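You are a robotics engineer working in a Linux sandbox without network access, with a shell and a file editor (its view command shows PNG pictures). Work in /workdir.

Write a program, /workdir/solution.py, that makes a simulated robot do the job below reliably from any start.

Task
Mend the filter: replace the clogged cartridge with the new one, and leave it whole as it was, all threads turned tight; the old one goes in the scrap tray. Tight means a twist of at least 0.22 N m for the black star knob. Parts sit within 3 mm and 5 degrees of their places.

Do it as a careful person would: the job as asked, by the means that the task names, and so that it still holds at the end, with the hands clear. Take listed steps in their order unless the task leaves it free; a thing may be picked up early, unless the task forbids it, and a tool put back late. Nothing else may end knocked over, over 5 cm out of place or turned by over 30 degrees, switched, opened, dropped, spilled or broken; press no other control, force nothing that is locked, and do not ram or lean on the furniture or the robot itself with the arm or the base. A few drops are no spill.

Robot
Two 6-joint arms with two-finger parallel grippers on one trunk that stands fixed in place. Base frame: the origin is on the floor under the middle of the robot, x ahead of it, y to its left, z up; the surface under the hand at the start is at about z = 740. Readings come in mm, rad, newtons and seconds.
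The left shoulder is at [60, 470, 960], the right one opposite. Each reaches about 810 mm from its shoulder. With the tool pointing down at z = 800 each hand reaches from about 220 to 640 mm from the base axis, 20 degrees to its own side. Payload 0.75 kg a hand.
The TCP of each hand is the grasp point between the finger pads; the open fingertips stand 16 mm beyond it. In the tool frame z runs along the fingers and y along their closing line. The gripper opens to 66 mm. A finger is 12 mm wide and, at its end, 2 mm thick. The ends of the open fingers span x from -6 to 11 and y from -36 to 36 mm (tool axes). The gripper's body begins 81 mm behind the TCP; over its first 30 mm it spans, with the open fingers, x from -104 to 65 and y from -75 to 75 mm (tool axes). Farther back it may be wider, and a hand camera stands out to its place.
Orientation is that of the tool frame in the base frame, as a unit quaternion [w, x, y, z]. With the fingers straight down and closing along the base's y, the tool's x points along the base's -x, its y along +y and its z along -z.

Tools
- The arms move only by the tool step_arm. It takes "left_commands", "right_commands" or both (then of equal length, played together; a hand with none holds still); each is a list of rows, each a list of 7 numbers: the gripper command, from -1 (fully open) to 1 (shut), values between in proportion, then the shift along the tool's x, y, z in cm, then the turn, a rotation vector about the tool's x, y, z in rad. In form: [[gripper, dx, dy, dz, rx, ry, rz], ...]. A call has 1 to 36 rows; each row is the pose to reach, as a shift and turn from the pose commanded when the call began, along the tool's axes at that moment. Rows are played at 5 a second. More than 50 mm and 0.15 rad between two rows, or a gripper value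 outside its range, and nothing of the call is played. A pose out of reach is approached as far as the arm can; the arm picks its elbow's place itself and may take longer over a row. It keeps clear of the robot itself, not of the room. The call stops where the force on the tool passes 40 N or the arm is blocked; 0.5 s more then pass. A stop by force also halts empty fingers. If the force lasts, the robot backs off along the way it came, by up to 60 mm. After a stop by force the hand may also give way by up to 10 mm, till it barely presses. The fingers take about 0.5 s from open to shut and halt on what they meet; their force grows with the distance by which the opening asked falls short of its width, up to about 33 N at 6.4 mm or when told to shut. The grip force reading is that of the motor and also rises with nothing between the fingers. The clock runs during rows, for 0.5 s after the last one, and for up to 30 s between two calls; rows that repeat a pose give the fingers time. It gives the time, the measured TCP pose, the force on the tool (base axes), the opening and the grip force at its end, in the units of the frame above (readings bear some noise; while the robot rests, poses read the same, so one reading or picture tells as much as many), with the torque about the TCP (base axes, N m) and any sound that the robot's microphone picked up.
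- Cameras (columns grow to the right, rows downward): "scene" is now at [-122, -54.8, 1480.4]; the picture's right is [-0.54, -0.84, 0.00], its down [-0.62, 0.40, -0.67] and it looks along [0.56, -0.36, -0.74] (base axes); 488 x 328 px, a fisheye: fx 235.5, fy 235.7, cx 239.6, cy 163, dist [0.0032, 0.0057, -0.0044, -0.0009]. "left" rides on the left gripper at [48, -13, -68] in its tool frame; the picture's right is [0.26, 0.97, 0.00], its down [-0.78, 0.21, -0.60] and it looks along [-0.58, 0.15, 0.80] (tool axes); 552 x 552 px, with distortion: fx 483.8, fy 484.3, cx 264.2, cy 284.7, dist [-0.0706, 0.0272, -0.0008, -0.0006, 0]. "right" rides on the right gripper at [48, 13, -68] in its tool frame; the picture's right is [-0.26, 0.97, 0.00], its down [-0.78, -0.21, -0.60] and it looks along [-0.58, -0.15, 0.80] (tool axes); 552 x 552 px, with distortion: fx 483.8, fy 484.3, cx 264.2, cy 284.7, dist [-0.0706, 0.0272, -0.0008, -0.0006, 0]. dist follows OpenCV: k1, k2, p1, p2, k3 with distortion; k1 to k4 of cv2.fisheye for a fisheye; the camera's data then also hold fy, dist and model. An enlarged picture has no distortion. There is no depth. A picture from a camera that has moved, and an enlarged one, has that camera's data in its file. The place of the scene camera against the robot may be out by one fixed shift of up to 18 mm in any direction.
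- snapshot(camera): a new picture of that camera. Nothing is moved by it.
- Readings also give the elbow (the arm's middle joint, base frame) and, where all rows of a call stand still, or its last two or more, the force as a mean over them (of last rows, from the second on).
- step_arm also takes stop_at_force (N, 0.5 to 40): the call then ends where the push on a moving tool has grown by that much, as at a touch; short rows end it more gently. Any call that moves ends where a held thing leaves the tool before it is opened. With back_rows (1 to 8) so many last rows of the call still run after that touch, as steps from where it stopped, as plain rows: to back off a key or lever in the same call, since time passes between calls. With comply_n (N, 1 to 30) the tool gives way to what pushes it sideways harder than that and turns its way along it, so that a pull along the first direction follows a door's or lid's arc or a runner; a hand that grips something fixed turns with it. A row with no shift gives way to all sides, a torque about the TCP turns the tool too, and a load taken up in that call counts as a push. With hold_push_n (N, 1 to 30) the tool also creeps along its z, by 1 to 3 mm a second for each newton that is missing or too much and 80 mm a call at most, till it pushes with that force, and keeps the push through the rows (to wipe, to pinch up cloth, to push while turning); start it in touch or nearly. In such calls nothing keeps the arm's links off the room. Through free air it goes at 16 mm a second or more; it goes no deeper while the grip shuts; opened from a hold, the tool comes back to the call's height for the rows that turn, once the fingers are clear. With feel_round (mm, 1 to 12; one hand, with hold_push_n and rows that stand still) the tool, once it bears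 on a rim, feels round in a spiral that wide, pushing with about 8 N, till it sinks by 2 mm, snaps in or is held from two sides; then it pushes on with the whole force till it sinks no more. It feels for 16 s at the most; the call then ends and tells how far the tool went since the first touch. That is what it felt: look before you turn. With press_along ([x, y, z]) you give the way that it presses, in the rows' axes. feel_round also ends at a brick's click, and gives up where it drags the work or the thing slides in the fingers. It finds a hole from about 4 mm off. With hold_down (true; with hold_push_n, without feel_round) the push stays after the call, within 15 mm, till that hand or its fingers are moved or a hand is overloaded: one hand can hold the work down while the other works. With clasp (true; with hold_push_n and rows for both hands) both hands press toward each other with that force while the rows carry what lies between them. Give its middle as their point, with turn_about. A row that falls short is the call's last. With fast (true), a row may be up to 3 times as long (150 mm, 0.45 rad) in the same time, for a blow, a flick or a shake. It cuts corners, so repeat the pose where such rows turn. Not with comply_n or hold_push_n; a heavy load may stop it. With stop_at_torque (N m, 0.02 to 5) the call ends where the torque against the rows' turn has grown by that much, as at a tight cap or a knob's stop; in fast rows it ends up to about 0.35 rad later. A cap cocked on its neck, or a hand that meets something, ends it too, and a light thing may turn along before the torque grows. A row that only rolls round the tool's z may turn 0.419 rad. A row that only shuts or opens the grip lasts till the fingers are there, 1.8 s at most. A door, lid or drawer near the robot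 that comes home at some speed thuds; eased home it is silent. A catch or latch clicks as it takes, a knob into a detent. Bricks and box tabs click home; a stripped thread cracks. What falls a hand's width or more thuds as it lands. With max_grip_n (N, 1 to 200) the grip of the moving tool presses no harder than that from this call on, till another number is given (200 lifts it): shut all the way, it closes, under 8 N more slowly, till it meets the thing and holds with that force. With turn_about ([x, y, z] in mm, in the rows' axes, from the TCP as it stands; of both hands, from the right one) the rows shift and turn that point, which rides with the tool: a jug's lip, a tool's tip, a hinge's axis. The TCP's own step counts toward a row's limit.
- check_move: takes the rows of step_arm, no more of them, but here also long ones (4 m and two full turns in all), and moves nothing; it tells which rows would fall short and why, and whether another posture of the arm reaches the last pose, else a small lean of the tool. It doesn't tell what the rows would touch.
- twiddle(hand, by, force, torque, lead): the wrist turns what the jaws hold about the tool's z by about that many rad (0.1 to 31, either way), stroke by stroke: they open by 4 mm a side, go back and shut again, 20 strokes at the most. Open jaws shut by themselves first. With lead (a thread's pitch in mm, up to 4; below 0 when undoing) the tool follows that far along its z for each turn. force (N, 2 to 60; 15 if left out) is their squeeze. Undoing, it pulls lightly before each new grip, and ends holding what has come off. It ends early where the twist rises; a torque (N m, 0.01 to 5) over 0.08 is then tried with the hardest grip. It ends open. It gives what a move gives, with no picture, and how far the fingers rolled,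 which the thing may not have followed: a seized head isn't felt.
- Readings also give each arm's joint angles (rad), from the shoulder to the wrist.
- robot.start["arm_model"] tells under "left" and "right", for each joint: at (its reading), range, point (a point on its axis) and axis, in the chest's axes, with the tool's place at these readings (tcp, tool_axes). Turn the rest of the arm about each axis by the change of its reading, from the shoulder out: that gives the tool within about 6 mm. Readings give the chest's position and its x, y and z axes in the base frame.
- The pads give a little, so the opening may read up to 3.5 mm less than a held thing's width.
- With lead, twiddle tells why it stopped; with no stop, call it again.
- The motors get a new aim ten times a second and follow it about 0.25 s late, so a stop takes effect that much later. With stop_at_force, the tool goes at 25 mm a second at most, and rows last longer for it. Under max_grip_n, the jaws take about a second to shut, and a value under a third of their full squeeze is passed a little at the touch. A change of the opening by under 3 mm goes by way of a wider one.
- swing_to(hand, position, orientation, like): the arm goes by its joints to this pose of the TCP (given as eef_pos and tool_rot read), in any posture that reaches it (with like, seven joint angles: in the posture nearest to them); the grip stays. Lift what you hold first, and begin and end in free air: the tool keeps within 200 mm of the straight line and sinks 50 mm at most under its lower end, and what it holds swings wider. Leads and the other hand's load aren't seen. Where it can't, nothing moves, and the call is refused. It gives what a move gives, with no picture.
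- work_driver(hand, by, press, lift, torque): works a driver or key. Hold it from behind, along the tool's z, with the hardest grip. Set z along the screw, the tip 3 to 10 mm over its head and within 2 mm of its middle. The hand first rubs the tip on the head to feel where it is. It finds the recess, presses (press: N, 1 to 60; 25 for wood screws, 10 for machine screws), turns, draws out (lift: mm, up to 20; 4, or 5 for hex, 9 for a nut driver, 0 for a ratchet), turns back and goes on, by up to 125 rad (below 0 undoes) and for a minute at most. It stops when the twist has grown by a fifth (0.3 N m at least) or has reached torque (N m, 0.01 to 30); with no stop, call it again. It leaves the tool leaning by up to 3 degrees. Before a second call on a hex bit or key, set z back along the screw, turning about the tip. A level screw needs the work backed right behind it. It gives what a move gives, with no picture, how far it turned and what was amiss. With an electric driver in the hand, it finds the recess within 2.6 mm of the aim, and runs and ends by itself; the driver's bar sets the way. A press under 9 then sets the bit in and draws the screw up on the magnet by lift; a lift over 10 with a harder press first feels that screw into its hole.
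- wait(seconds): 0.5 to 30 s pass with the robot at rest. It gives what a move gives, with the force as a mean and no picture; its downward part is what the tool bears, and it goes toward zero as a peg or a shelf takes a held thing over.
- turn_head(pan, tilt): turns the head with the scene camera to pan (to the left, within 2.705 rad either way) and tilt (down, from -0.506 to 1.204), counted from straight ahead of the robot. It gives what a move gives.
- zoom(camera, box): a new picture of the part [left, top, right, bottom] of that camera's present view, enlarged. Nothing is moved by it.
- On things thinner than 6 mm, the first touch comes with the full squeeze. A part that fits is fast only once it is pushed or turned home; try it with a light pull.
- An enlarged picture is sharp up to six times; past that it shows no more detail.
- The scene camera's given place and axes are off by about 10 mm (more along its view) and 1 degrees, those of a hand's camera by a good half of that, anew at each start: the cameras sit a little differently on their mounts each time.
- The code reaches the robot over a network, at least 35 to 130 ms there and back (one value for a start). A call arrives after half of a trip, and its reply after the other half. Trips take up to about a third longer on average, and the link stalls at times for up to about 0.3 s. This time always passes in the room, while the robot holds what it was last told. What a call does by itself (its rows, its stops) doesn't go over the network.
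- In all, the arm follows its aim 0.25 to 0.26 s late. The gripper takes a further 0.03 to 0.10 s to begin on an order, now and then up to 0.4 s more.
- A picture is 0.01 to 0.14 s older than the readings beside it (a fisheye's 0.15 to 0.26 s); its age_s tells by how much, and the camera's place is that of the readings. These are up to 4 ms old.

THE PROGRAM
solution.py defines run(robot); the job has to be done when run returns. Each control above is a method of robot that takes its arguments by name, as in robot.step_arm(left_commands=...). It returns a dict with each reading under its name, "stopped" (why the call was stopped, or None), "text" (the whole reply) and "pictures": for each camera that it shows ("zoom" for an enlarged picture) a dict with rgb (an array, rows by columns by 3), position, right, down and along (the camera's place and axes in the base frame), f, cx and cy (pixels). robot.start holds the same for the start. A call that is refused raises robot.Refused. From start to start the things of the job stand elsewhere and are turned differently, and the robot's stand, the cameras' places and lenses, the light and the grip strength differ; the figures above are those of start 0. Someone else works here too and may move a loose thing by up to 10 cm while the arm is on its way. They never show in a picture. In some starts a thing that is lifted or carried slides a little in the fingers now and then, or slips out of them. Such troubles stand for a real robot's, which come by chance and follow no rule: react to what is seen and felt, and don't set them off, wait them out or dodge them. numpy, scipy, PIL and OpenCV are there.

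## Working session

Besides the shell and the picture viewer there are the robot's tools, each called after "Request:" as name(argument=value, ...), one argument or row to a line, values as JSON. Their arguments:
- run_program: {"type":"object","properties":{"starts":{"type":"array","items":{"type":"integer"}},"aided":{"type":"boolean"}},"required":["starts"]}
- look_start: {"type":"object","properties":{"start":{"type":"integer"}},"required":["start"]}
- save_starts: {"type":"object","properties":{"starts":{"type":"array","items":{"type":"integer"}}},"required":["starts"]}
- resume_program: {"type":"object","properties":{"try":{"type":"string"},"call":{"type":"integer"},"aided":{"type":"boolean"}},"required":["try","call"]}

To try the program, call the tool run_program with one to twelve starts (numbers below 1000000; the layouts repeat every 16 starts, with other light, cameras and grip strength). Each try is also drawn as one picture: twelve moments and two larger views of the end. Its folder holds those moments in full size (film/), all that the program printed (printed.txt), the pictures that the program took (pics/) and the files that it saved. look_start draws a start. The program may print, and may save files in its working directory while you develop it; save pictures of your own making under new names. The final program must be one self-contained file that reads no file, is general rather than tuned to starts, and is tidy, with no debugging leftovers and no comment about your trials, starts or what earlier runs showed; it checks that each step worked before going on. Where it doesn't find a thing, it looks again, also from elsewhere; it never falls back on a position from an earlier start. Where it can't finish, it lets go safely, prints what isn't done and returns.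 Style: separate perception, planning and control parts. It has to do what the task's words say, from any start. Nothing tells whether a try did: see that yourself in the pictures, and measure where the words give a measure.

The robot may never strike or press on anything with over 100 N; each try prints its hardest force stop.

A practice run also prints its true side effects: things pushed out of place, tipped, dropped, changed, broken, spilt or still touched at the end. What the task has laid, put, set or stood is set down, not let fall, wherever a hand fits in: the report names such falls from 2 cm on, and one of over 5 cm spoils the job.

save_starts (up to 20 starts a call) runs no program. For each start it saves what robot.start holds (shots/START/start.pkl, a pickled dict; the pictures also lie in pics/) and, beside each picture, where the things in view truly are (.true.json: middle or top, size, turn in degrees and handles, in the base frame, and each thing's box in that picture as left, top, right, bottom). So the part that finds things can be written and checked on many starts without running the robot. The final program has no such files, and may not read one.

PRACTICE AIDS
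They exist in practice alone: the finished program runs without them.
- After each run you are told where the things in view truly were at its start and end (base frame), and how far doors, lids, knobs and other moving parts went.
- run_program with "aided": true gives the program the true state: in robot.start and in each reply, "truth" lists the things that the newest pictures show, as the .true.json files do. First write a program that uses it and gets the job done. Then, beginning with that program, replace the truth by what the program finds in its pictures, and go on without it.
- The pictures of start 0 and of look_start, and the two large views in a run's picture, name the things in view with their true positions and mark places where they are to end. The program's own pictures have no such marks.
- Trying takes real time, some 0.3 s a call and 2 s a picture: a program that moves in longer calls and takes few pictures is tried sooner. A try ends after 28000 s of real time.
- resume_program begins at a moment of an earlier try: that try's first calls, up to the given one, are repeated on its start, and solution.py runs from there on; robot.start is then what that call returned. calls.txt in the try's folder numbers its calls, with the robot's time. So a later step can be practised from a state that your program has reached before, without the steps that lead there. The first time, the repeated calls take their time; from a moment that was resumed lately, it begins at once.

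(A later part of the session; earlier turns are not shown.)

```bash
cd /workdir && cat src/a_geom.py src/b_shapes.py
```

```text
"""Replace the cartridge of the rinse filter and close the filter again.

Lengths are in mm, angles in rad, and poses are 4 x 4 matrices in the base frame.
"""
from contextlib import suppress
from copy import copy
from dataclasses import dataclass, replace
from functools import cached_property
from itertools import combinations

import cv2
import numpy as np
from numpy.linalg import inv, norm
from scipy.linalg import cho_factor, cho_solve
from scipy.spatial.transform import Rotation

# =====================================================================================
# Geometry
# =====================================================================================

DEG = np.pi / 180
UP = np.array([0.0, 0.0, 1.0])
TABLE = 740.0


def pose(position=(0, 0, 0), rotation=None):
    matrix = np.eye(4)
    matrix[:3, 3] = position
    if rotation is not None:
        matrix[:3, :3] = rotation
    return matrix


def turn(rotvec):
    return Rotation.from_rotvec(rotvec).as_matrix()


def rotvec_of(rotation):
    return Rotation.from_matrix(rotation).as_rotvec()


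def shift(x=0.0, y=0.0, z=0.0):
    return pose((x, y, z))


def spin(angle):
    return pose(rotation=turn(UP * angle))


def twist(vector):
    """Pose made of a shift and a rotation vector."""
    return pose(vector[:3], turn(vector[3:]))


def untwist(matrix):
    return np.r_[matrix[:3, 3], rotvec_of(matrix[:3, :3])]


def apply(matrix, points):
    return np.asarray(points) @ matrix[:3, :3].T + matrix[:3, 3]


def gap(goal, start):
    """Shift and turn, along the base's axes, that lead from start to goal."""
    return np.r_[goal[:3, 3] - start[:3, 3], rotvec_of(goal[:3, :3] @ start[:3, :3].T)]


def nudged(start, step):
    """Inverse of gap."""
    return pose(start[:3, 3] + step[:3], turn(step[3:]) @ start[:3, :3])


def between(start, goal, count):
    step = gap(goal, start)
    return [nudged(start, step * (i + 1) / count) for i in range(count)]


def skew(v):
    return np.array([[0, -v[2], v[1]], [v[2], 0, -v[0]], [-v[1], v[0], 0]])


def adjoint(matrix):
    """Carries small twists from the frame of the pose to the frame that it is given in."""
    rotation = matrix[:3, :3]
    return np.block([[rotation, skew(matrix[:3, 3]) @ rotation], [np.zeros((3, 3)), rotation]])


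def spread(*sigmas):
    """Covariance of a twist from three shifts (mm) and three turns (degrees)."""
    return np.diag((np.array(sigmas, float) * [1, 1, 1, DEG, DEG, DEG]) ** 2)


def unit(vector):
    return vector / np.maximum(norm(vector, axis=-1, keepdims=True), 1e-9)


def wrap(angle, period=2 * np.pi):
    return (angle + period / 2) % period - period / 2


def heading(angle):
    return np.array([np.cos(angle), np.sin(angle), 0.0])


def yaw_of(matrix):
    return np.arctan2(matrix[1, 0] - matrix[0, 1], matrix[0, 0] + matrix[1, 1])


def tilt_of(matrix):
    return np.arccos(np.clip(matrix[2, 2], -1, 1))


def standing(position, yaw=0.0, z=TABLE):
    """Pose of an upright thing."""
    return shift(position[0], position[1], z) @ spin(yaw)


def hand_pose(position, yaw, pitch=0.0):
    """Fingers down, the camera facing along yaw; with pitch the fingers point ahead."""
    return pose(position, turn(UP * yaw) @ turn([0, np.pi - pitch, 0]))


def facing(hand):
    """The yaw of hand_pose."""
    return np.arctan2(-hand[0, 1], hand[1, 1])


def pitch_of(hand):
    return np.arctan2(hand[:3, 2] @ heading(facing(hand)), -hand[2, 2])


# =====================================================================================
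# Perception: models of the parts
# =====================================================================================


def line(start, end, count):
    """A curve is an array of rows: a point and its tangent."""
    start, end = np.array(start, float), np.array(end, float)
    points = start + (np.arange(count)[:, None] + 0.5) / count * (end - start)
    return np.c_[points, np.tile(unit(end - start), (count, 1))]


def ring(radius, z, count, x=0.0, y=0.0):
    angle = np.arange(count) * 2 * np.pi / count
    cos, sin, one = np.cos(angle), np.sin(angle), np.ones(count)
    return np.c_[x + radius * cos, y + radius * sin, z * one, -sin, cos, 0 * one]


def star(middle, depth, z, count):
    """A five-lobed outline whose radius swings by depth about middle."""
    angle = np.arange(count) * 2 * np.pi / count
    radius, slope = middle + depth * np.cos(5 * angle), -5 * depth * np.sin(5 * angle)
    outward, onward = ring(1, 0, count)[:, :3], ring(1, 0, count)[:, 3:]
    return np.c_[outward * radius[:, None] + UP * z, unit(outward * slope[:, None] + onward * radius[:, None])]


def frame(half_x, half_y, z, rounding=0.0):
    """The straight sides of a rectangle."""
    corners = np.array([(-half_x, -half_y, z), (half_x, -half_y, z), (half_x, half_y, z), (-half_x, half_y, z)])
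    return np.vstack([line(a + rounding * unit(b - a), b - rounding * unit(b - a), int(norm(b - a) / 5))
                      for a, b in zip(corners, np.roll(corners, -1, 0))])


class Shape:
    """The edges that a thing shows, and the boxes and upright drums that hide what lies behind it.

    A box is (low corner, high corner); a drum is (x, y, radius, bottom, top, number of points
    on each of its side outlines). With wire, the curves are not edges but bright wires that thick.
    """

    def __init__(self, curves=(), boxes=(), drums=(), wire=0.0):
        self.wire = wire
        self.curves = np.vstack([np.zeros((0, 6)), *curves])
        self.boxes = np.reshape(boxes, (-1, 2, 3)).astype(float)
        self.drums = np.reshape(drums, (-1, 6)).astype(float)

    def __add__(self, other):
        return Shape([self.curves, other.curves], np.r_[self.boxes, other.boxes], np.r_[self.drums, other.drums],
                     self.wire)

    def at(self, x=0.0, y=0.0, z=0.0):
        return Shape([self.curves + [x, y, z, 0, 0, 0]], self.boxes + [x, y, z], self.drums + [x, y, 0, z, z, 0])

    def outline(self, eye):
        curves = [self.curves]
        for x, y, radius, bottom, top, count in self.drums[self.drums[:, 5] > 0]:
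            towards = np.arctan2(eye[1] - y, eye[0] - x)
            aside = np.arccos(min(radius / max(np.hypot(eye[0] - x, eye[1] - y), 1e-6), 1.0))
            for side in (-1, 1):
                foot = [x, y, 0] + radius * heading(towards + side * aside)
                curves.append(line(*[foot + UP * (bottom + 1), foot + UP * (top - 1)][::side], int(count)))
        return np.vstack(curves)

    @cached_property
    def hulls(self):
        """For each solid, points whose convex hull it is."""
        corners = np.mgrid[:2, :2, :2].reshape(3, -1).T
        return ([low + corners * (high - low) for low, high in self.boxes]
                + [np.r_[ring(radius, bottom, 16, x, y), ring(radius, top, 16, x, y)][:, :3]
                   for x, y, radius, bottom, top, _ in self.drums])

    @cached_property
    def corners(self):
        return np.vstack(self.hulls)

    def distance(self, points):
        """How far each point lies outside the solids."""
        beyond = [np.maximum(low - points, points - high) for low, high in self.boxes]
        beyond += [np.stack([norm(points[..., :2] - (x, y), axis=-1) - radius, bottom - points[..., 2],
                             points[..., 2] - top], -1) for x, y, radius, bottom, top, _ in self.drums]
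        return np.min([norm(np.maximum(b, 0), axis=-1) + np.minimum(b.max(-1), 0) for b in beyond], 0)

    def hides(self, points, eye, slack=0.4):
        rays = points - eye
        rays[np.abs(rays) < 1e-9] = 1e-9
        spans = []
        for low, high in self.boxes:
            a, b = (low + slack - eye) / rays, (high - slack - eye) / rays
            spans.append((np.minimum(a, b).max(1), np.maximum(a, b).min(1)))
        for x, y, radius, bottom, top, _ in self.drums:
            offset = eye[:2] - (x, y)
            square, middle = (rays[:, :2] ** 2).sum(1), -rays[:, :2] @ offset
            half = np.sqrt(np.maximum(middle ** 2 - square * (offset @ offset - (radius - slack) ** 2), 0))
            a, b = (bottom + slack - eye[2]) / rays[:, 2], (top - slack - eye[2]) / rays[:, 2]
            spans.append((np.maximum((middle - half) / square, np.minimum(a, b)),
                          np.minimum((middle + half) / square, np.maximum(a, b))))
        hidden = np.zeros(len(points), bool)
        for enter, leave in spans:
            hidden |= (enter < leave) & (enter < 1) & (leave > 0)
        return hidden


# Each thing's frame lies in the middle of its foot, and its long side runs along its y.
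STUD_Y = 58.0
HOUSING = Shape(
    [frame(54.6, 84.9, 7.2), frame(54.6, 84.9, 0.0), frame(39.2, 73.0, 69.8), frame(39.2, 73.0, 59.8),
     *(ring(5.3, 8.1, 8, x, y) for x in (-46.1, 46.1) for y in (-76.2, 76.2)),
     ring(31.2, 70.0, 30), *(ring(3.0, 96.0, 8, 0, y) for y in (-STUD_Y, STUD_Y))],
    [((-54.6, -84.9, 0), (54.6, 84.9, 7.2)), ((-39.2, -73, 59.8), (39.2, 73, 69.8)), ((-14, -78, 26), (14, 78, 54))],
    [(0, 0, 37.1, 8, 59, 6), *((0, y, 3.8, 71, 95, 4) for y in (-STUD_Y, STUD_Y))])
HOOD = Shape(
    [frame(35.3, 70.3, 8.0), ring(31.5, 8.0, 30), ring(10.0, 86.0, 20),
     *(ring(4.5, 8.0, 10, 0, y) for y in (-STUD_Y, STUD_Y))],
    [((-35.3, -70.3, 0), (35.3, 70.3, 8))],
    [(0, 0, 31.5, 9, 57, 10), (0, 0, 22.0, 56, 64, 0), (0, 0, 11.8, 66, 85, 5)])
KNOB = Shape([ring(9.2, 23.2, 24), ring(4.1, 23.2, 12)], (), [(0, 0, 20.0, 9, 23, 0), (0, 0, 9.0, 0, 9, 0)])
SPRING = Shape([ring(9.8, 20.8, 48), ring(9.8, 1.2, 64)], (), [(0, 0, 10.0, 0, 21, 0)], wire=2.0)
PLATE = Shape([ring(19.0, 12.0, 36), ring(19.0, 8.0, 36), ring(6.4, 28.0, 14)], (),
              [(0, 0, 19.0, 8, 12, 0), (0, 0, 7.5, 12, 27, 4), (0, 0, 7.5, 0, 8, 0)])
CARTRIDGE = Shape([ring(24.7, 84.7, 48), ring(25.0, 81.0, 30), ring(9.9, 85.0, 20), ring(25.0, 0.3, 40)], (),
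                  [(0, 0, 24.9, 0.2, 4, 0), (0, 0, 23.6, 4, 81, 14), (0, 0, 24.9, 80.9, 84.8, 0)])
TRAY = Shape((), [((-55, -75, 0), (55, 75, 4)), ((-55, -75, 0), (-52, 75, 30)), ((52, -75, 0), (55, 75, 30)),
                  ((-55, -75, 0), (55, -72, 30)), ((-55, 72, 0), (55, 75, 30))])
# The edges that tell how a part lies when it may have fallen over.
WHOLE_HOOD = HOOD + Shape([frame(35.3, 70.3, 0.0), ring(28.5, 0.0, 30),
                           *(ring(4.5, 0.0, 10, 0, y) for y in (-STUD_Y, STUD_Y))])
WHOLE_KNOB = Shape(
    [KNOB.curves, ring(9.2, 0.0, 24), ring(4.5, 0.0, 12), ring(9.1, 8.9, 24), star(18.0, 1.5, 20.0, 45),
     star(17.0, 1.5, 9.3, 45)], (),
    [(0, 0, 9.1, 0, 9, 3), (0, 0, 15.3, 9, 23, 0), *((x, y, 6.0, 9.3, 20, 2) for x, y in ring(13.6, 0, 5)[:, :2])])
WHOLE_SPRING = Shape([ring(9.8, z, 24) for z in np.linspace(1.2, 20.8, 5)], (), [(0, 0, 9.7, 1.5, 20.5, 0)], wire=2.0)
WHOLE_PLATE = PLATE + Shape([ring(7.0, 0.0, 14)], (), [(0, 0, 7.5, 0, 8, 2)])
WHOLE_CARTRIDGE = CARTRIDGE + Shape([ring(25.0, 4.0, 30), ring(9.9, 0.0, 20)])
KNOB_TIGHT = 78.0
CLOSED_FILTER = HOUSING + HOOD.at(z=70) + KNOB.at(0, STUD_Y, KNOB_TIGHT) + KNOB.at(0, -STUD_Y, KNOB_TIGHT)
TRAY_FLOOR = 4.0
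# The leaflet's frame lies in the middle of its front foot; it leans back along x.
LEAFLET = Shape((), [((0.36 * z, -225, 0), (193 - 0.36 * z, 225, z + 27)) for z in range(0, 265, 27)])
ROBOT_PLATE = Shape((), [((-100, -600, TABLE), (195, 600, 828))])


@dataclass(eq=False)
class Thing:
    """Something on the table; doubt tells how well its place is known."""
    name: str
    shape: Shape
    pose: np.ndarray = None
    doubt: float = 0.0


@dataclass(eq=False)
class Part(Thing):
    """A part of the filter. Heights count from the part's foot, except entry and seat."""
    radius: float = 0.0      # of its footprint
    height: float = 0.0
    grip: float = 0.0        # height of the grasp point
    width: float = 0.0       # the opening while it is held
    opening: float = 0.0     # the opening with which it is approached
    weight: float = 0.0
    entry: float = 0.0       # height over the table at which its foot meets the guide on the way in
    seat: float = 0.0        # height over the table at which its foot then comes to rest
    play: float = 0.0        # how far off the middle the guide still catches it
    aside: float = 0.0       # its place along the filter
    is_round: bool = True
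    whole: Shape = None      # its edges from all sides
    spins: tuple = (0,)      # turns about its axis, in degrees, in which those differ
    tint: str = ""           # the colour by which it is known
    tinted: tuple = ()       # the drums that have this colour
    rests: tuple = ()        # ranges of tilt, in degrees, in which it can be let go on the table
    reversible: bool = False
    waists: tuple = ()       # (height, width) at which it can be taken when it has fallen

    def middle(self):
        return apply(self.pose, UP * self.height / 2)

    def size(self):
        return np.hypot(2 * self.radius, self.height)


def filter_parts():
    cartridge = dict(radius=25, height=85, grip=78, width=48, opening=66, weight=1, entry=56, seat=16, play=3.5,
                     whole=WHOLE_CARTRIDGE, tinted=[(0, 0, 23.6, 4, 81, 0)], reversible=True,
                     rests=((0, 12), (85, 95)), waists=((68, 47),))
    knob = dict(radius=20, height=23, grip=25, width=36.5, opening=50, weight=0.3, entry=96, seat=85.5, play=2.2,
                whole=WHOLE_KNOB, spins=range(0, 72, 18), tint="brass", rests=((0, 15), (35, 55), (80, 103), (170, 180)),
                tinted=[(0, 0, 9.0, 0, 9, 0), (0, 0, 9.2, 23, 23.2, 0)], waists=((13.5, 36.5),))
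    return {
        "old": Part("clogged cartridge", CARTRIDGE, tint="brown", **cartridge),
        "new": Part("new cartridge", CARTRIDGE, tint="pale", **cartridge),
        "plate": Part("pressure plate", PLATE, radius=19, height=28, grip=32, width=13.5, opening=32, weight=0.1,
                      entry=101, seat=93, play=3.2, whole=WHOLE_PLATE, tint="blue", tinted=PLATE.drums,
                      rests=((0, 15), (30, 52), (115, 138), (170, 180)), waists=((10, 37), (21, 13.5))),
        "spring": Part("spring", SPRING, radius=12, height=22, grip=22.5, width=21.4, opening=38, weight=0.1,
                       entry=121, seat=105, play=2.5, whole=WHOLE_SPRING, tint="coils",
                       tinted=[(0, 0, 11, 0, 22, 0)], reversible=True, rests=((0, 18), (80, 100)),
                       waists=((11, 21.4),)),
        "hood": Part("hood", HOOD, radius=79, height=86, grip=84, width=23.2, opening=42, weight=3,
                     entry=96, seat=70, play=1.5, is_round=False, whole=WHOLE_HOOD, spins=range(0, 180, 15),
                     rests=((0, 35), (120, 135)), waists=((77, 23.2),)),
        "left knob": Part("left knob", KNOB, aside=STUD_Y, **knob),
        "right knob": Part("right knob", KNOB, aside=-STUD_Y, **knob),
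    }


def finger_outline(width):
    """Edges of both fingers in the tool frame, as the hand's camera sees them."""
    curves = []
    for side in (-1, 1):
        corners = np.array([(13.8, 13.45, -10), (8.7, 1.86, 16), (8.7, 0, 16), (-1.1, -0.1, 16), (-17.9, 4.6, -30)])
        a, b, c, d, e = (corners + [0, width / 2, 0]) * [1, side, 1]
        curves += [line(*ends[::side], count) for ends, count in (((a, b), 20), ((c, d), 8), ((d, e), 25))]
    return np.vstack(curves)


def finger_hull(width, side):
    """Points whose convex hull holds one finger."""
    corners = np.array([(8.7, 0, 16), (8.7, 1.9, 16), (-1.1, 0, 16), (-1.1, 1.9, 16), (19, 25, -35), (19, 45, -40),
                        (19, 3, -35), (-21.5, 5.5, -40), (-21.5, 40, -40)])
    return (corners + [0, width / 2, 0]) * [1, side, 1]
```

```bash
cd /workdir && cat src/c_vision.py
```

```text
# =====================================================================================
# Perception: pictures, and fitting models to them
# =====================================================================================


class Picture:
    """One camera picture with its lens; camera is the camera's pose as well as it is known."""

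    def __init__(self, data):
        self.rgb = data["rgb"]
        self.size = np.array(self.rgb.shape[1::-1])
        self.focal = np.array([data["f"], data.get("fy", data["f"])], float)
        self.centre = np.array([data["cx"], data["cy"]], float)
        self.lens = np.array(data.get("dist", np.zeros(5)), float)
        self.fisheye = data.get("model") == "fisheye"
        self.camera = pose(data["position"], turn(rotvec_of(np.c_[data["right"], data["down"], data["along"]])))
        self.tones = cv2.GaussianBlur(np.sqrt(self.rgb.astype(np.float32) / 255 + 0.004), (0, 0), 0.8)
        self.covered = np.zeros(self.rgb.shape[:2], bool)
        self._nearness, self._grain, self._blurred = None, None, {}

    def shrunk(self, factor):
        small = copy(self)
        small.tones = cv2.resize(cv2.GaussianBlur(self.tones, (0, 0), 0.7 / factor - 0.6), None, fx=factor, fy=factor)
        small.size = np.array(small.tones.shape[1::-1])
        small.focal, small.centre = self.focal * factor, (self.centre + 0.5) * factor - 0.5
        small.covered = cv2.resize(self.covered.astype(np.uint8), tuple(small.size)) > 0
        small._nearness, small._grain, small._blurred = None, None, {}
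        return small

    def project(self, points):
        """Pixels of points that are given in the camera's frame."""
        k = self.lens
        if self.fisheye:
            angle = np.arctan2(norm(points[..., :2], axis=-1), points[..., 2])[..., None]
            flat = unit(points[..., :2]) * angle * np.polyval([*k[::-1], 1], angle ** 2)
        else:
            flat = np.clip(points[..., :2] / np.maximum(points[..., 2:], 1e-3), -20, 20)
            r2 = np.minimum((flat ** 2).sum(-1, keepdims=True), 1.5)
            skewed = np.array([k[3], k[2]])
            flat = flat * (1 + k[0] * r2 + k[1] * r2 ** 2 + 2 * (flat @ skewed)[..., None]) + r2 * skewed
        return flat * self.focal + self.centre

    def pixels_of(self, points):
        return self.project(apply(inv(self.camera), points))

    def rays(self, pixels):
        """Directions, in the base frame, in which the pixels look."""
        matrix = np.array([[self.focal[0], 0, self.centre[0]], [0, self.focal[1], self.centre[1]], [0, 0, 1]])
        undistort = cv2.fisheye.undistortPoints if self.fisheye else cv2.undistortPoints
        flat = undistort(np.array(pixels, float).reshape(-1, 1, 2), matrix, self.lens)[:, 0]
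        return unit(np.c_[flat, np.ones(len(flat))]) @ self.camera[:3, :3].T

    def on_level(self, pixels, z):
        """Where the rays of the pixels meet the level z."""
        rays = self.rays(pixels)
        return self.camera[:3, 3] + rays * ((z - self.camera[2, 3]) / rays[:, 2])[:, None]

    def shows(self, pixels, border=4):
        inside = ((pixels > border) & (pixels < self.size - 1 - border)).all(-1)
        column, row = np.moveaxis(np.clip(pixels, 0, self.size - 1).astype(int), -1, 0)
        return inside & ~self.covered[row, column]

    def sample(self, pixels, image=None):
        return cv2.remap(self.tones if image is None else image, pixels.astype(np.float32), None,
                         cv2.INTER_LINEAR, borderMode=cv2.BORDER_REPLICATE)

    def cover_fingers(self, mount, width):
        mask = np.zeros(self.rgb.shape[:2], np.uint8)
        for side in (-1, 1):
            hull = apply(inv(mount), finger_hull(width, side))
            hull = hull[hull[:, 2] > 3]
            flat = hull[:, :2] / hull[:, 2:] * self.focal + self.centre
            cv2.fillConvexPoly(mask, cv2.convexHull(flat.astype(np.int32)), 1)
        self.covered = cv2.dilate(mask, np.ones((13, 13), np.uint8)) > 0

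    def paint(self, mask, hull, value=1):
        """Fill the pixels that the convex hull of these points takes up."""
        points = apply(inv(self.camera), hull)
        if points[:, 2].max() > 20:
            points[:, 2] = np.maximum(points[:, 2], 20)
            cv2.fillConvexPoly(mask, cv2.convexHull(self.project(points).round().astype(np.int32)), value)

    def silhouettes(self, things, margin):
        """The pixels that the things take up, with a margin in mm."""
        mask = np.zeros(self.covered.shape, np.uint8)
        for thing in things:
            for hull in thing.shape.hulls:
                self.paint(mask, apply(thing.pose, hull + margin * np.sign(hull - hull.mean(0)) * 0.8))
        return mask > 0

    def trace(self, curves, placed):
        """Pixels and normals of curves whose frame has the pose `placed` in the camera's frame."""
        pixels = self.project(apply(placed, curves[:, :3]))
        along = unit(self.project(apply(placed, curves[:, :3] + 0.1 * curves[:, 3:])) - pixels)
        return pixels, np.c_[along[:, 1], -along[:, 0]]

    def seek_edges(self, pixels, normals, reach, rising=False):
        """Offset along each normal to the likeliest edge, and whether there is one."""
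        steps = np.arange(-reach - 1, reach + 1.01, 0.5)
        spots = pixels[:, None] + normals[:, None] * steps[:, None]
        along = (normals[:, ::-1] * [-1, 1])[:, None]
        profile = sum(self.sample(spots + along * aside) for aside in (-1.5, 0, 1.5)) / 3
        slope = profile[:, 2:] - profile[:, :-2]
        strength = norm(slope, axis=2)
        if rising:
            strength *= slope.sum(2) > 0
        before, here, after = strength[:, :-2], strength[:, 1:-1], strength[:, 2:]
        steps = steps[2:-2]
        merit = np.minimum(here, 0.06) ** 0.7 * (1 + here) * np.exp(-(steps / reach) ** 2)
        merit *= (here >= before) & (here > after)
        best = np.arange(len(pixels)), merit.argmax(1)
        bend = np.minimum(before[best] - 2 * here[best] + after[best], -1e-9)
        offsets = steps[best[1]] + 0.25 * np.clip((before[best] - after[best]) / bend, -1, 1)
        return offsets, (merit[best] > 0) & (here[best] > 0.012)

    def seek_wire(self, pixels, normals, reach, width):
        """Offset along each normal to the middle of a bright line that wide, and whether there is one."""
        steps = np.arange(-reach, reach + 0.01, 0.25)
        spots = pixels[:, None] + normals[:, None] * steps[:, None]
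        strength = self.ridge(spots, normals[:, None], width)
        best = (strength * np.exp(-0.5 * (steps / reach) ** 2)).argmax(1)
        return steps[best], strength[np.arange(len(pixels)), best] > 0.02

    def ridge(self, pixels, normals, width):
        """How much brighter the picture is at the pixels than on both sides of a line that wide."""
        blur = max(round(width / 2.5) / 2, 0.5)
        if blur not in self._blurred:
            self._blurred[blur] = cv2.GaussianBlur(self.tones.mean(2), (0, 0), blur)
        left, middle, right = (self.sample(pixels + side * width * normals, self._blurred[blur])
                               for side in (-0.6, 0, 0.6))
        return middle - 0.7 * np.maximum(left, right) - 0.3 * np.minimum(left, right)

    def nearness(self):
        """For twelve directions, how near each pixel is to an edge; clutter counts for less."""
        if self._nearness is None:
            dx, dy = (cv2.Sobel(self.tones, cv2.CV_32F, *order) * 500 for order in ((1, 0), (0, 1)))
            channel = (dx ** 2 + dy ** 2).argmax(2)[..., None]
            dx, dy = (np.take_along_axis(d, channel, 2)[..., 0] for d in (dx, dy))
            edges = cv2.Canny(dx.astype(np.int16), dy.astype(np.int16), 35, 60, L2gradient=True) > 0
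            edges &= ~self.covered
            direction = np.arctan2(dy, dx)
            maps = []
            for angle in np.arange(12) * np.pi / 12:
                apart = ~(edges & (np.abs(np.cos(direction - angle)) > 0.97))
                distance = np.minimum(cv2.distanceTransform(apart.astype(np.uint8), cv2.DIST_L2, 3), 30)
                near = np.exp(-distance ** 2 / 18)
                maps.append(np.pad(near - 0.6 * cv2.blur(near, (41, 41)), 1))
            self._nearness = np.array(maps)
        return self._nearness

    def match(self, pixels, normals, shifts):
        """How well the outline lies on edges at each of the shifts."""
        direction = np.round(np.arctan2(normals[:, 1], normals[:, 0]) * 12 / np.pi).astype(int) % 12
        spots = np.clip(np.round(pixels + shifts[:, None]).astype(int) + 1, 0, self.size + 1)
        return self.nearness()[direction, spots[..., 1], spots[..., 0]].mean(1)

    def stripes(self, pixels, normals, shifts):
        """How well the outline runs along stripes at each of the shifts."""
        if self._grain is None:
            dx, dy = (cv2.Sobel(self.tones.mean(2), cv2.CV_32F, *order) for order in ((1, 0), (0, 1)))
            grain = cv2.GaussianBlur(np.dstack([dx * dx - dy * dy, 2 * dx * dy, dx * dx + dy * dy]), (0, 0), 2.0)
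            self._grain = grain[..., :2] / (grain[..., 2:] + 0.006) * ~self.covered[..., None]
        doubled = np.c_[normals[:, 0] ** 2 - normals[:, 1] ** 2, 2 * normals.prod(1)]
        return (self.sample(pixels + shifts[:, None], self._grain) * doubled).sum(2).mean(1)


class Fit:
    """A shape's pose in the camera's frame, with what speaks for it."""

    def __init__(self, placed, share=0.0, count=0, information=None, surprise=0.0):
        self.placed = placed
        self.share = share
        self.count = count
        self.information = np.zeros((6, 6)) if information is None else information
        self.surprise = surprise

    def merit(self):
        return self.share * min(self.count / 30, 1) - 0.004 * self.surprise


def visible_edges(picture, shape, placed, others):
    """Edges of the shape that the picture should show; others are (shape, pose in the camera's frame)."""
    eye = inv(placed)[:3, 3]
    curves = shape.outline(eye)
    pixels, normals = picture.trace(curves, placed)
    seen = picture.shows(pixels) & ~shape.hides(curves[:, :3], eye)
    for other, where in others:
        seen &= ~other.hides(apply(inv(where) @ placed, curves[:, :3]), inv(where)[:3, 3], slack=-0.8)
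    return curves[seen], pixels[seen], normals[seen]


def pixel_rates(picture, curves, placed):
    """Change of each pixel with each part of a twist of the shape: (points, 2, 6)."""
    pixels = picture.project(apply(placed, curves[:, :3]))
    return np.stack([(picture.project(apply(placed @ twist(step), curves[:, :3])) - pixels) / step.sum()
                     for step in np.diag([0.01] * 3 + [1e-4] * 3)], axis=2)


def wire_width(picture, shape, placed):
    return shape.wire * picture.focal[0] / apply(placed, shape.curves[:, :3].mean(0))[2]


def refine(picture, shape, placed, expected, doubt, others=(), reaches=(8, 6, 4, 3, 2)):
    """Draw the shape onto the nearest edges; doubt is the covariance of its expected pose."""
    prior = inv(doubt)
    fit = Fit(placed)
    for reach in reaches:
        curves, pixels, normals = visible_edges(picture, shape, placed, others)
        if len(curves) < 8:
            return Fit(placed)
        if shape.wire:
            offsets, found = picture.seek_wire(pixels, normals, reach, wire_width(picture, shape, placed))
        else:
            offsets, found = picture.seek_edges(pixels, normals, reach)
        rates = np.einsum("nij,ni->nj", pixel_rates(picture, curves, placed), normals)
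        away = untwist(inv(expected) @ placed)
        step = np.zeros(6)
        for scale in np.maximum([reach / 2, reach / 4, 0, 0], 0.6):
            weights = found / (1 + ((offsets - rates @ step) / scale) ** 2)
            information = rates.T @ (weights[:, None] * rates)
            step = np.linalg.solve(information + prior, rates.T @ (weights * offsets) - prior @ away)
        placed = placed @ twist(step)
        share = np.mean(found & (np.abs(offsets - rates @ step) < 0.9 + 0.3 * shape.wire))
        fit = Fit(placed, share, len(curves), information, (away + step) @ prior @ (away + step))
    return fit


def search(picture, shape, expected, doubt, others=(), tries=4):
    """Find the shape within about three sigmas of its expected pose."""
    curves, pixels, normals = visible_edges(picture, shape, expected, others)
    if len(curves) < 8:
        return Fit(expected)
    # The twists that shift the outline in the picture are tried on a grid, the others at random.
    rates = pixel_rates(picture, curves, expected)
    mean_rate = rates.mean(0)
    wander = mean_rate @ doubt @ mean_rate.T + 1e-3 * np.eye(2)
    gain = doubt @ mean_rate.T @ inv(wander)
    rest = doubt - gain @ mean_rate @ doubt
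    half = np.minimum(3.3 * np.sqrt(np.diag(wander)), 180) // 3 * 3
    shifts = np.mgrid[-half[0]:half[0] + 1:3, -half[1]:half[1] + 1:3].reshape(2, -1).T
    unlikely = 0.004 * np.einsum("ni,ij,nj->n", shifts, inv(wander), shifts)
    blur = np.sqrt(np.einsum("nij,jk,nik->n", rates, rest, rates).mean())
    draws = np.random.default_rng(0).multivariate_normal(np.zeros(6), rest, int(min(blur ** 2 / 2, 40)),
                                                         check_valid="ignore")
    candidates = []
    for draw in [np.zeros(6), *draws]:
        pixels, normals = picture.trace(curves[::1 + len(curves) // 200], expected @ twist(draw))
        if shape.wire:
            ridge = picture.ridge(pixels + shifts[:, None], normals, wire_width(picture, shape, expected))
            scores = np.clip(ridge / 0.15, -1, 1).mean(1)
        else:
            scores = picture.match(pixels, normals, shifts)
        best = (scores - unlikely).argmax()
        candidates.append((scores[best] - unlikely[best], draw + gain @ shifts[best]))
    candidates.sort(key=lambda candidate: -candidate[0])
    starts = [expected] + [expected @ twist(step) for _, step in candidates[:tries]]
    return max((refine(picture, shape, start, expected, doubt, others) for start in starts), key=Fit.merit)


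def find_mount(views, nominal):
    """The hand camera's pose in the tool frame, from (picture, opening) views of the dark fingers."""
    grid = np.mgrid[-13:13.1:1, -13:13.1:1, -24:24.1:3].reshape(3, -1).T
    contrast = np.zeros(len(grid))
    for picture, width in views:
        curves = finger_outline(width)[::3]
        _, normals = picture.trace(curves, inv(nominal))
        pixels = picture.project(apply(inv(nominal), curves[:, :3]) - grid[:, None])
        rise = (picture.sample(pixels - 4 * normals) - picture.sample(pixels + 4 * normals)).mean(2)
        contrast += np.clip(rise, -0.12, 0.12).mean(1)
    expected = inv(nominal)
    placed = inv(nominal @ pose(grid[contrast.argmax()]))
    prior = inv(adjoint(nominal) @ spread(4, 4, 8, 0.4, 0.4, 0.4) @ adjoint(nominal).T)
    share = 0.0
    for reach in (12, 8, 5, 3, 2):
        rates, offsets = [], []
        total = 0
        for picture, width in views:
            curves = finger_outline(width)
            pixels, normals = picture.trace(curves, placed)
            offset, found = picture.seek_edges(pixels, -normals, reach, rising=True)
            shown = picture.shows(pixels)
            rates.append(np.einsum("nij,ni->nj", pixel_rates(picture, curves, placed), -normals)[found & shown])
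            offsets.append(offset[found & shown])
            total += shown.sum()
        rates, offsets = np.vstack(rates), np.concatenate(offsets)
        away = untwist(inv(expected) @ placed)
        step = np.zeros(6)
        for scale in np.maximum([reach / 2, reach / 4, 0, 0], 0.5):
            weights = 4 / (1 + ((offsets - rates @ step) / scale) ** 2)
            step = np.linalg.solve(rates.T @ (weights[:, None] * rates) + prior,
                                   rates.T @ (weights * offsets) - prior @ away)
        placed = placed @ twist(step)
        share = np.sum(np.abs(offsets - rates @ step) < 1) / total
    return inv(placed), share
```

```bash
cd /workdir && cat src/d_finding.py
```

```text
# =====================================================================================
# Perception: finding things on the table
# =====================================================================================

WORK_AREA = np.array([(150, -560, TABLE), (720, -560, TABLE), (720, 560, TABLE), (150, 560, TABLE)])


def colours(picture):
    """Brightness, and how much greener than red and than blue each pixel is."""
    red, green, blue = np.moveaxis(cv2.GaussianBlur(picture.tones, (0, 0), 0.8), 2, 0)
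    total = red + green + blue
    return total, (green - red) / total, (green - blue) / total


def table_mask(picture):
    """The pixels that show the bare green table, and its brightness."""
    total, over_red, over_blue = colours(picture)
    greenish = (over_red > 0.03) & (np.abs(over_blue) < 0.03) & (total > 0.9)
    if greenish.sum() < 500:
        return np.zeros_like(greenish), np.median(total)
    light, red, blue = (np.median(channel[greenish]) for channel in (total, over_red, over_blue))
    alike = np.hypot((over_red / red - 1) / 0.4, (over_blue - blue) / 0.016) < 1
    return alike & (total > 0.6 * light) & (total < 1.25 * light), light


def work_area(picture):
    return picture.silhouettes([Thing("table", Shape((), [WORK_AREA[[0, 2]]]), np.eye(4))], 0)


def blobs(mask, least):
    """The pixels of each patch of the mask, the largest patch first."""
    count, labels, stats, _ = cv2.connectedComponentsWithStats(mask.astype(np.uint8), connectivity=4)
    order = sorted(range(1, count), key=lambda label: -stats[label, cv2.CC_STAT_AREA])
    return [np.argwhere(labels == label)[:, ::-1].astype(float) for label in order
            if stats[label, cv2.CC_STAT_AREA] >= least]


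def cleaned(mask, gaps=3):
    """The mask with its gaps closed and its specks removed."""
    closed = cv2.morphologyEx(mask.astype(np.uint8), cv2.MORPH_CLOSE, np.ones((gaps, gaps), np.uint8))
    return cv2.morphologyEx(closed, cv2.MORPH_OPEN, np.ones((3, 3), np.uint8)) > 0


def sight(picture, shape, where, doubt, others=()):
    """Fit the shape near a pose in the base frame; gives its pose there and the fit."""
    view = inv(picture.camera)
    fit = search(picture, shape, view @ where, doubt, [(thing.shape, view @ thing.pose) for thing in others])
    return picture.camera @ fit.placed, fit


def find_filter(picture):
    """The closed filter's pose as the picture gives it, starting from the brass middles of its knobs."""
    _, over_red, over_blue = colours(picture)
    brass = (over_blue > 0.035) & (over_red > -0.08) & (over_red < 0.02) & work_area(picture)
    spots = [picture.on_level(blob.mean(0), TABLE + KNOB_TIGHT + 23)[0] for blob in blobs(brass, 4)[:12]]
    sightings = []
    for a, b in combinations(spots, 2):
        if abs(norm(a - b) - 2 * STUD_Y) < 14:
            guess = standing((a + b) / 2, wrap(np.arctan2(*(a - b)[1::-1]) - np.pi / 2, np.pi))
            sightings.append(sight(picture, CLOSED_FILTER, guess, spread(10, 6, 10, 1, 1, 3)))
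    where, fit = max(sightings, key=lambda sighting: sighting[1].merit(), default=(None, Fit(None)))
    return where if fit.merit() > 0.45 else None


def find_tray(picture):
    _, over_red, _ = colours(picture)
    for blob in blobs(cleaned(over_red < -0.06) & work_area(picture), 300)[:2]:
        middle, sides, angle = cv2.minAreaRect(picture.on_level(blob, TABLE + 20)[:, :2].astype(np.float32))
        if 120 < max(sides) < 200:
            yaw = wrap((angle + 90 * (sides[0] > sides[1])) * DEG, np.pi)
            return standing(middle, yaw)
    return None


def has_left(picture, tray):
    """Whether bare table shows where the tray should be, or the tray shows elsewhere."""
    red = cleaned(colours(picture)[1] < -0.06) & ~picture.silhouettes([tray], 14)
    bare = table_mask(picture)[0] & picture.silhouettes([tray], -14)
    return bare.sum() + sum(map(len, blobs(red & picture.silhouettes([tray], 60), 50))) > 0.03 * picture.silhouettes(
        [tray], 0).sum()


def find_leaflet(picture, others):
    """The leaflet's pose, from the line in which its paper meets the table."""
    table, light = table_mask(picture)
    paper = ~table & (colours(picture)[0] > 0.9 * light) & work_area(picture) & ~picture.silhouettes(others, 10)
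    for blob in blobs(cleaned(paper, 7), 300)[:1]:
        lowest = np.array([(column, blob[blob[:, 0] == column, 1].max()) for column in np.unique(blob[:, 0])])
        foot = picture.on_level(lowest, TABLE)
        normals = np.array([heading(yaw * DEG) for yaw in range(-45, 46)])
        levels = normals @ foot.T
        support = (np.abs(levels[:, :, None] - levels[:, None]) < 4).sum(2)
        best, point = np.unravel_index(support.argmax(), support.shape)
        line_pose = standing(foot[point], np.arctan2(normals[best, 1], normals[best, 0]))
        behind, along, _ = apply(inv(line_pose), picture.on_level(blob, TABLE)).T
        along = along[np.abs(behind) < 70]
        if np.ptp(along) > 200:
            return line_pose @ shift(y=(along.min() + along.max()) / 2)
    return None


def tint_mask(picture, part, scale):
    """The pixels that have the part's own colour; scale is about how many pixels make a mm."""
    total, over_red, over_blue = colours(picture)
    table, light = table_mask(picture)
    if part.tint == "coils":
        disc = cv2.getStructuringElement(cv2.MORPH_ELLIPSE, (int(2 * scale) * 2 + 1,) * 2)
        high, low = (cv2.morphologyEx(total, kind, disc) for kind in (cv2.MORPH_CLOSE, cv2.MORPH_OPEN))
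        busy = cv2.dilate((high - low > 0.055 * light).astype(np.uint8), np.ones((3, 3), np.uint8))
        cv2.drawContours(busy, [hole for hole in cv2.findContours(busy, cv2.RETR_LIST, cv2.CHAIN_APPROX_NONE)[0]
                                if cv2.contourArea(hole) < (20 * scale) ** 2], -1, 1, cv2.FILLED)
        return cv2.erode(cv2.morphologyEx(busy, cv2.MORPH_OPEN, disc, iterations=2), np.ones((3, 3), np.uint8)) > 0
    return {"brass": (over_blue > 0.06) & (over_red > -0.08),
            "blue": (over_blue < -0.06) & (total > 0.45 * light),
            "brown": (over_blue > 0.02) & (over_red < -0.02) & (total < 0.62 * light),
            "pale": ~table & (over_blue > -0.02) & (over_red > -0.01) & (total > 0.45 * light),
            "": np.zeros_like(table)}[part.tint]


def clues(picture, part, bench):
    """Places of patches that may be the part, the likeliest first."""
    eye = picture.camera[:3, 3]
    known = picture.silhouettes(bench.things(part), 5)
    usable = work_area(picture) & ~picture.covered
    strange = cleaned(~table_mask(picture)[0] & ~known & usable)
    tinted = cleaned(tint_mask(picture, part, picture.focal[0] / (1.15 * (eye[2] - TABLE))) & usable)
    tinted &= ~picture.silhouettes([other for other in bench.parts.values() if other in bench.things(part)], 2)
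    usual = 2 * min(part.radius, part.height / 1.5) * part.height
    found = []
    for blob in blobs(strange, 12)[:12] + blobs(tinted, 6)[:12]:
        column, row = blob.astype(int).T
        ray = eye + picture.rays(blob.mean(0)) * np.arange(40, 1400, 2)[:, None]
        place = ray[np.argmax(np.minimum(bench.room(ray, part), ray[:, 2] - TABLE) < 0.4 * part.height)]
        size = len(blob) * (norm(place - eye) / picture.focal[0]) ** 2 / usual
        if 0.03 < size < 4 and TABLE < place[2] < TABLE + 135:
            doubts = abs(np.log(size)) + 1.5 * known[row, column].mean() - min(10 * tinted[row, column].mean(), 1.5)
            found.append((doubts + (place[2] - TABLE) / 60, place))
    places = []
    for _, place in sorted(found, key=lambda entry: entry[0]):
        if all(norm(place - other) > part.size() / 2 for other in places):
            places.append(place)
    return places


def attitudes(part):
    """Turns about the part's middle that cover the ways in which it can lie."""
    tilts = np.linspace(0, np.pi, 3 if part.whole.wire else 15)
    for tilt in tilts[:len(tilts) // 2 + 1] if part.reversible else tilts:
        for way in np.linspace(0, 2 * np.pi, int(26 * np.sin(tilt)) + 1, endpoint=False):
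            for angle in part.spins:
                yield pose(rotation=turn(heading(way) * tilt)) @ spin(angle * DEG) @ shift(z=-part.height / 2)


class Scrutiny:
    """Tells how a part lies near a place in a picture, whichever way up it is."""

    def __init__(self, picture, part, place, bench):
        self.picture, self.part, self.place, self.bench = picture, part, place, bench
        self.view = inv(picture.camera)
        scale = picture.focal[0] / norm(place - picture.camera[:3, 3])
        self.small = picture.shrunk(min(80 / (scale * part.size()), 1))
        self.others = [(thing.shape, self.view @ thing.pose) for thing in bench.things(part)]
        self.tinted, self.table = tint_mask(picture, part, scale), table_mask(picture)[0]
        self.known = picture.silhouettes(bench.things(part), 3)

    def coarse(self, placed, reach):
        """The best shift of the outline within so many pixels of the small picture: its score and the new pose."""
        small, shape = self.small, self.part.whole
        curves = visible_edges(small, shape, placed, ())[0]
        if len(curves) < 20:
            return 0.0, placed
        shifts = np.mgrid[-12:13, -12:13].reshape(2, -1).T * reach / 12
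        pixels, normals = small.trace(curves[::1 + len(curves) // 100], placed)
        scores = (small.stripes if shape.wire else small.match)(pixels, normals, shifts)
        step = shifts[scores.argmax()] * apply(placed, UP * self.part.height / 2)[2] / small.focal
        return scores.max() * min(len(curves) / 80, 1) ** 0.3, shift(*step) @ placed

    def colour_agreement(self, where):
        """How well the part at this pose covers the pixels that have its colour, and those that are not table."""
        picture, part = self.picture, self.part
        level = apply(inv(where), picture.camera[:3, 3])[2]
        solids = [(hull, 1) for hull in part.whole.hulls] + [(hull, 2) for hull in Shape(drums=part.tinted).hulls]
        painted = np.zeros(self.table.shape, np.uint8)
        for hull, value in sorted(solids, key=lambda solid: -round(abs(solid[0][:, 2].mean() - level), 2)):
            picture.paint(painted, apply(where, hull), value)
        painted[picture.covered] = 0
        body = painted > 0
        around = picture.silhouettes([Thing(part.name, part.whole, where)], 6) & ~picture.covered
        pairs = [(painted == 2, self.tinted)] if part.tint else []
        if not part.whole.wire:
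            around &= ~self.known
            pairs.append((body, ~self.table))
        slack = 0.05 * body.sum() + 1
        agreement = np.prod([((due & seen).sum() + slack) / ((due | seen & around).sum() + slack) for due, seen in pairs])
        if part.tint in ("pale", "") and norm(gap(where, self.bench.seat_of(part))[:3]) > 6:
            # Pale and grey pixels prove little in front of other things.
            agreement *= min(0.3 + 2 * (body & ~self.known).sum() / (body.sum() + 1), 1)
        return agreement

    def rate(self, where, sigma):
        """Fit the part to within about sigma (mm) of a pose; gives the merit and the new pose."""
        picture, part, placed = self.picture, self.part, self.view @ where
        if part.whole.wire:
            score, placed = self.coarse(placed, 3 * sigma)
            merit = min(1.5 * score, 1)
        else:
            to_middle = adjoint(shift(z=part.height / 2))
            doubt = to_middle @ spread(*[sigma] * 3, *[2 * sigma] * 3) @ to_middle.T
            start = refine(self.small, part.whole, placed, placed, doubt, self.others, (4, 3, 2)).placed
            fit = refine(picture, part.whole, start, placed, doubt, self.others, (5, 3, 2, 2))
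            merit, placed = fit.merit(), fit.placed
        where = picture.camera @ placed
        shown = len(visible_edges(picture, part.whole, placed, self.others)[0])
        afloat = max(abs(self.bench.gap_under(part, where)) - 5, 0)
        return merit * min(shown / 60, 1) * self.colour_agreement(where) ** 0.7 / (1 + (afloat / 10) ** 2), where

    def follow(self, where):
        """Like rate, for a pose that may be some way off in the picture."""
        shifted = self.picture.camera @ self.coarse(self.view @ where, 24)[1]
        return best_first([self.rate(where, 3), self.rate(shifted, 3)])[0]

    def candidates(self):
        """A few (merit, pose) that differ from each other, the best first."""
        part, eye = self.part, self.picture.camera[:3, 3]
        body, ray, ground = part.whole.corners, self.place - eye, self.bench.ground(self.place, part)
        coarse = []
        for attitude in attitudes(part):
            middle = eye + ray * (ground - apply(attitude, body)[:, 2].min() - eye[2]) / ray[2]
            coarse.append(self.coarse(self.view @ pose(middle) @ attitude, 36))
        starts = [self.picture.camera @ placed for _, placed in best_first(coarse)[:30]]
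        if norm((self.bench.seat_of(part)[:3, 3] - self.place)[:2]) < part.size():
            starts += [self.bench.seat_of(part) @ spin(angle * DEG) for angle in part.spins]
        kept = []
        for merit, where in best_first(self.rate(start, 4) for start in starts):
            if all(where[:3, 2] @ other[:3, 2] < 0.95 or norm(gap(where, other)[:3]) > 8 for _, other in kept):
                kept.append((merit, where))
        return kept[:4]


def best_first(rated):
    return sorted(rated, key=lambda entry: -entry[0])


def agree_on(scrutinies, candidates):
    """The candidate that all pictures bear out best: its mean merit, and its pose as the last picture has it."""
    ratings = [[scrutiny.rate(where, 2.5) for scrutiny in scrutinies] for _, where in candidates]
    return best_first((np.mean([merit for merit, _ in rating]), rating[-1][1]) for rating in ratings)[0]
```

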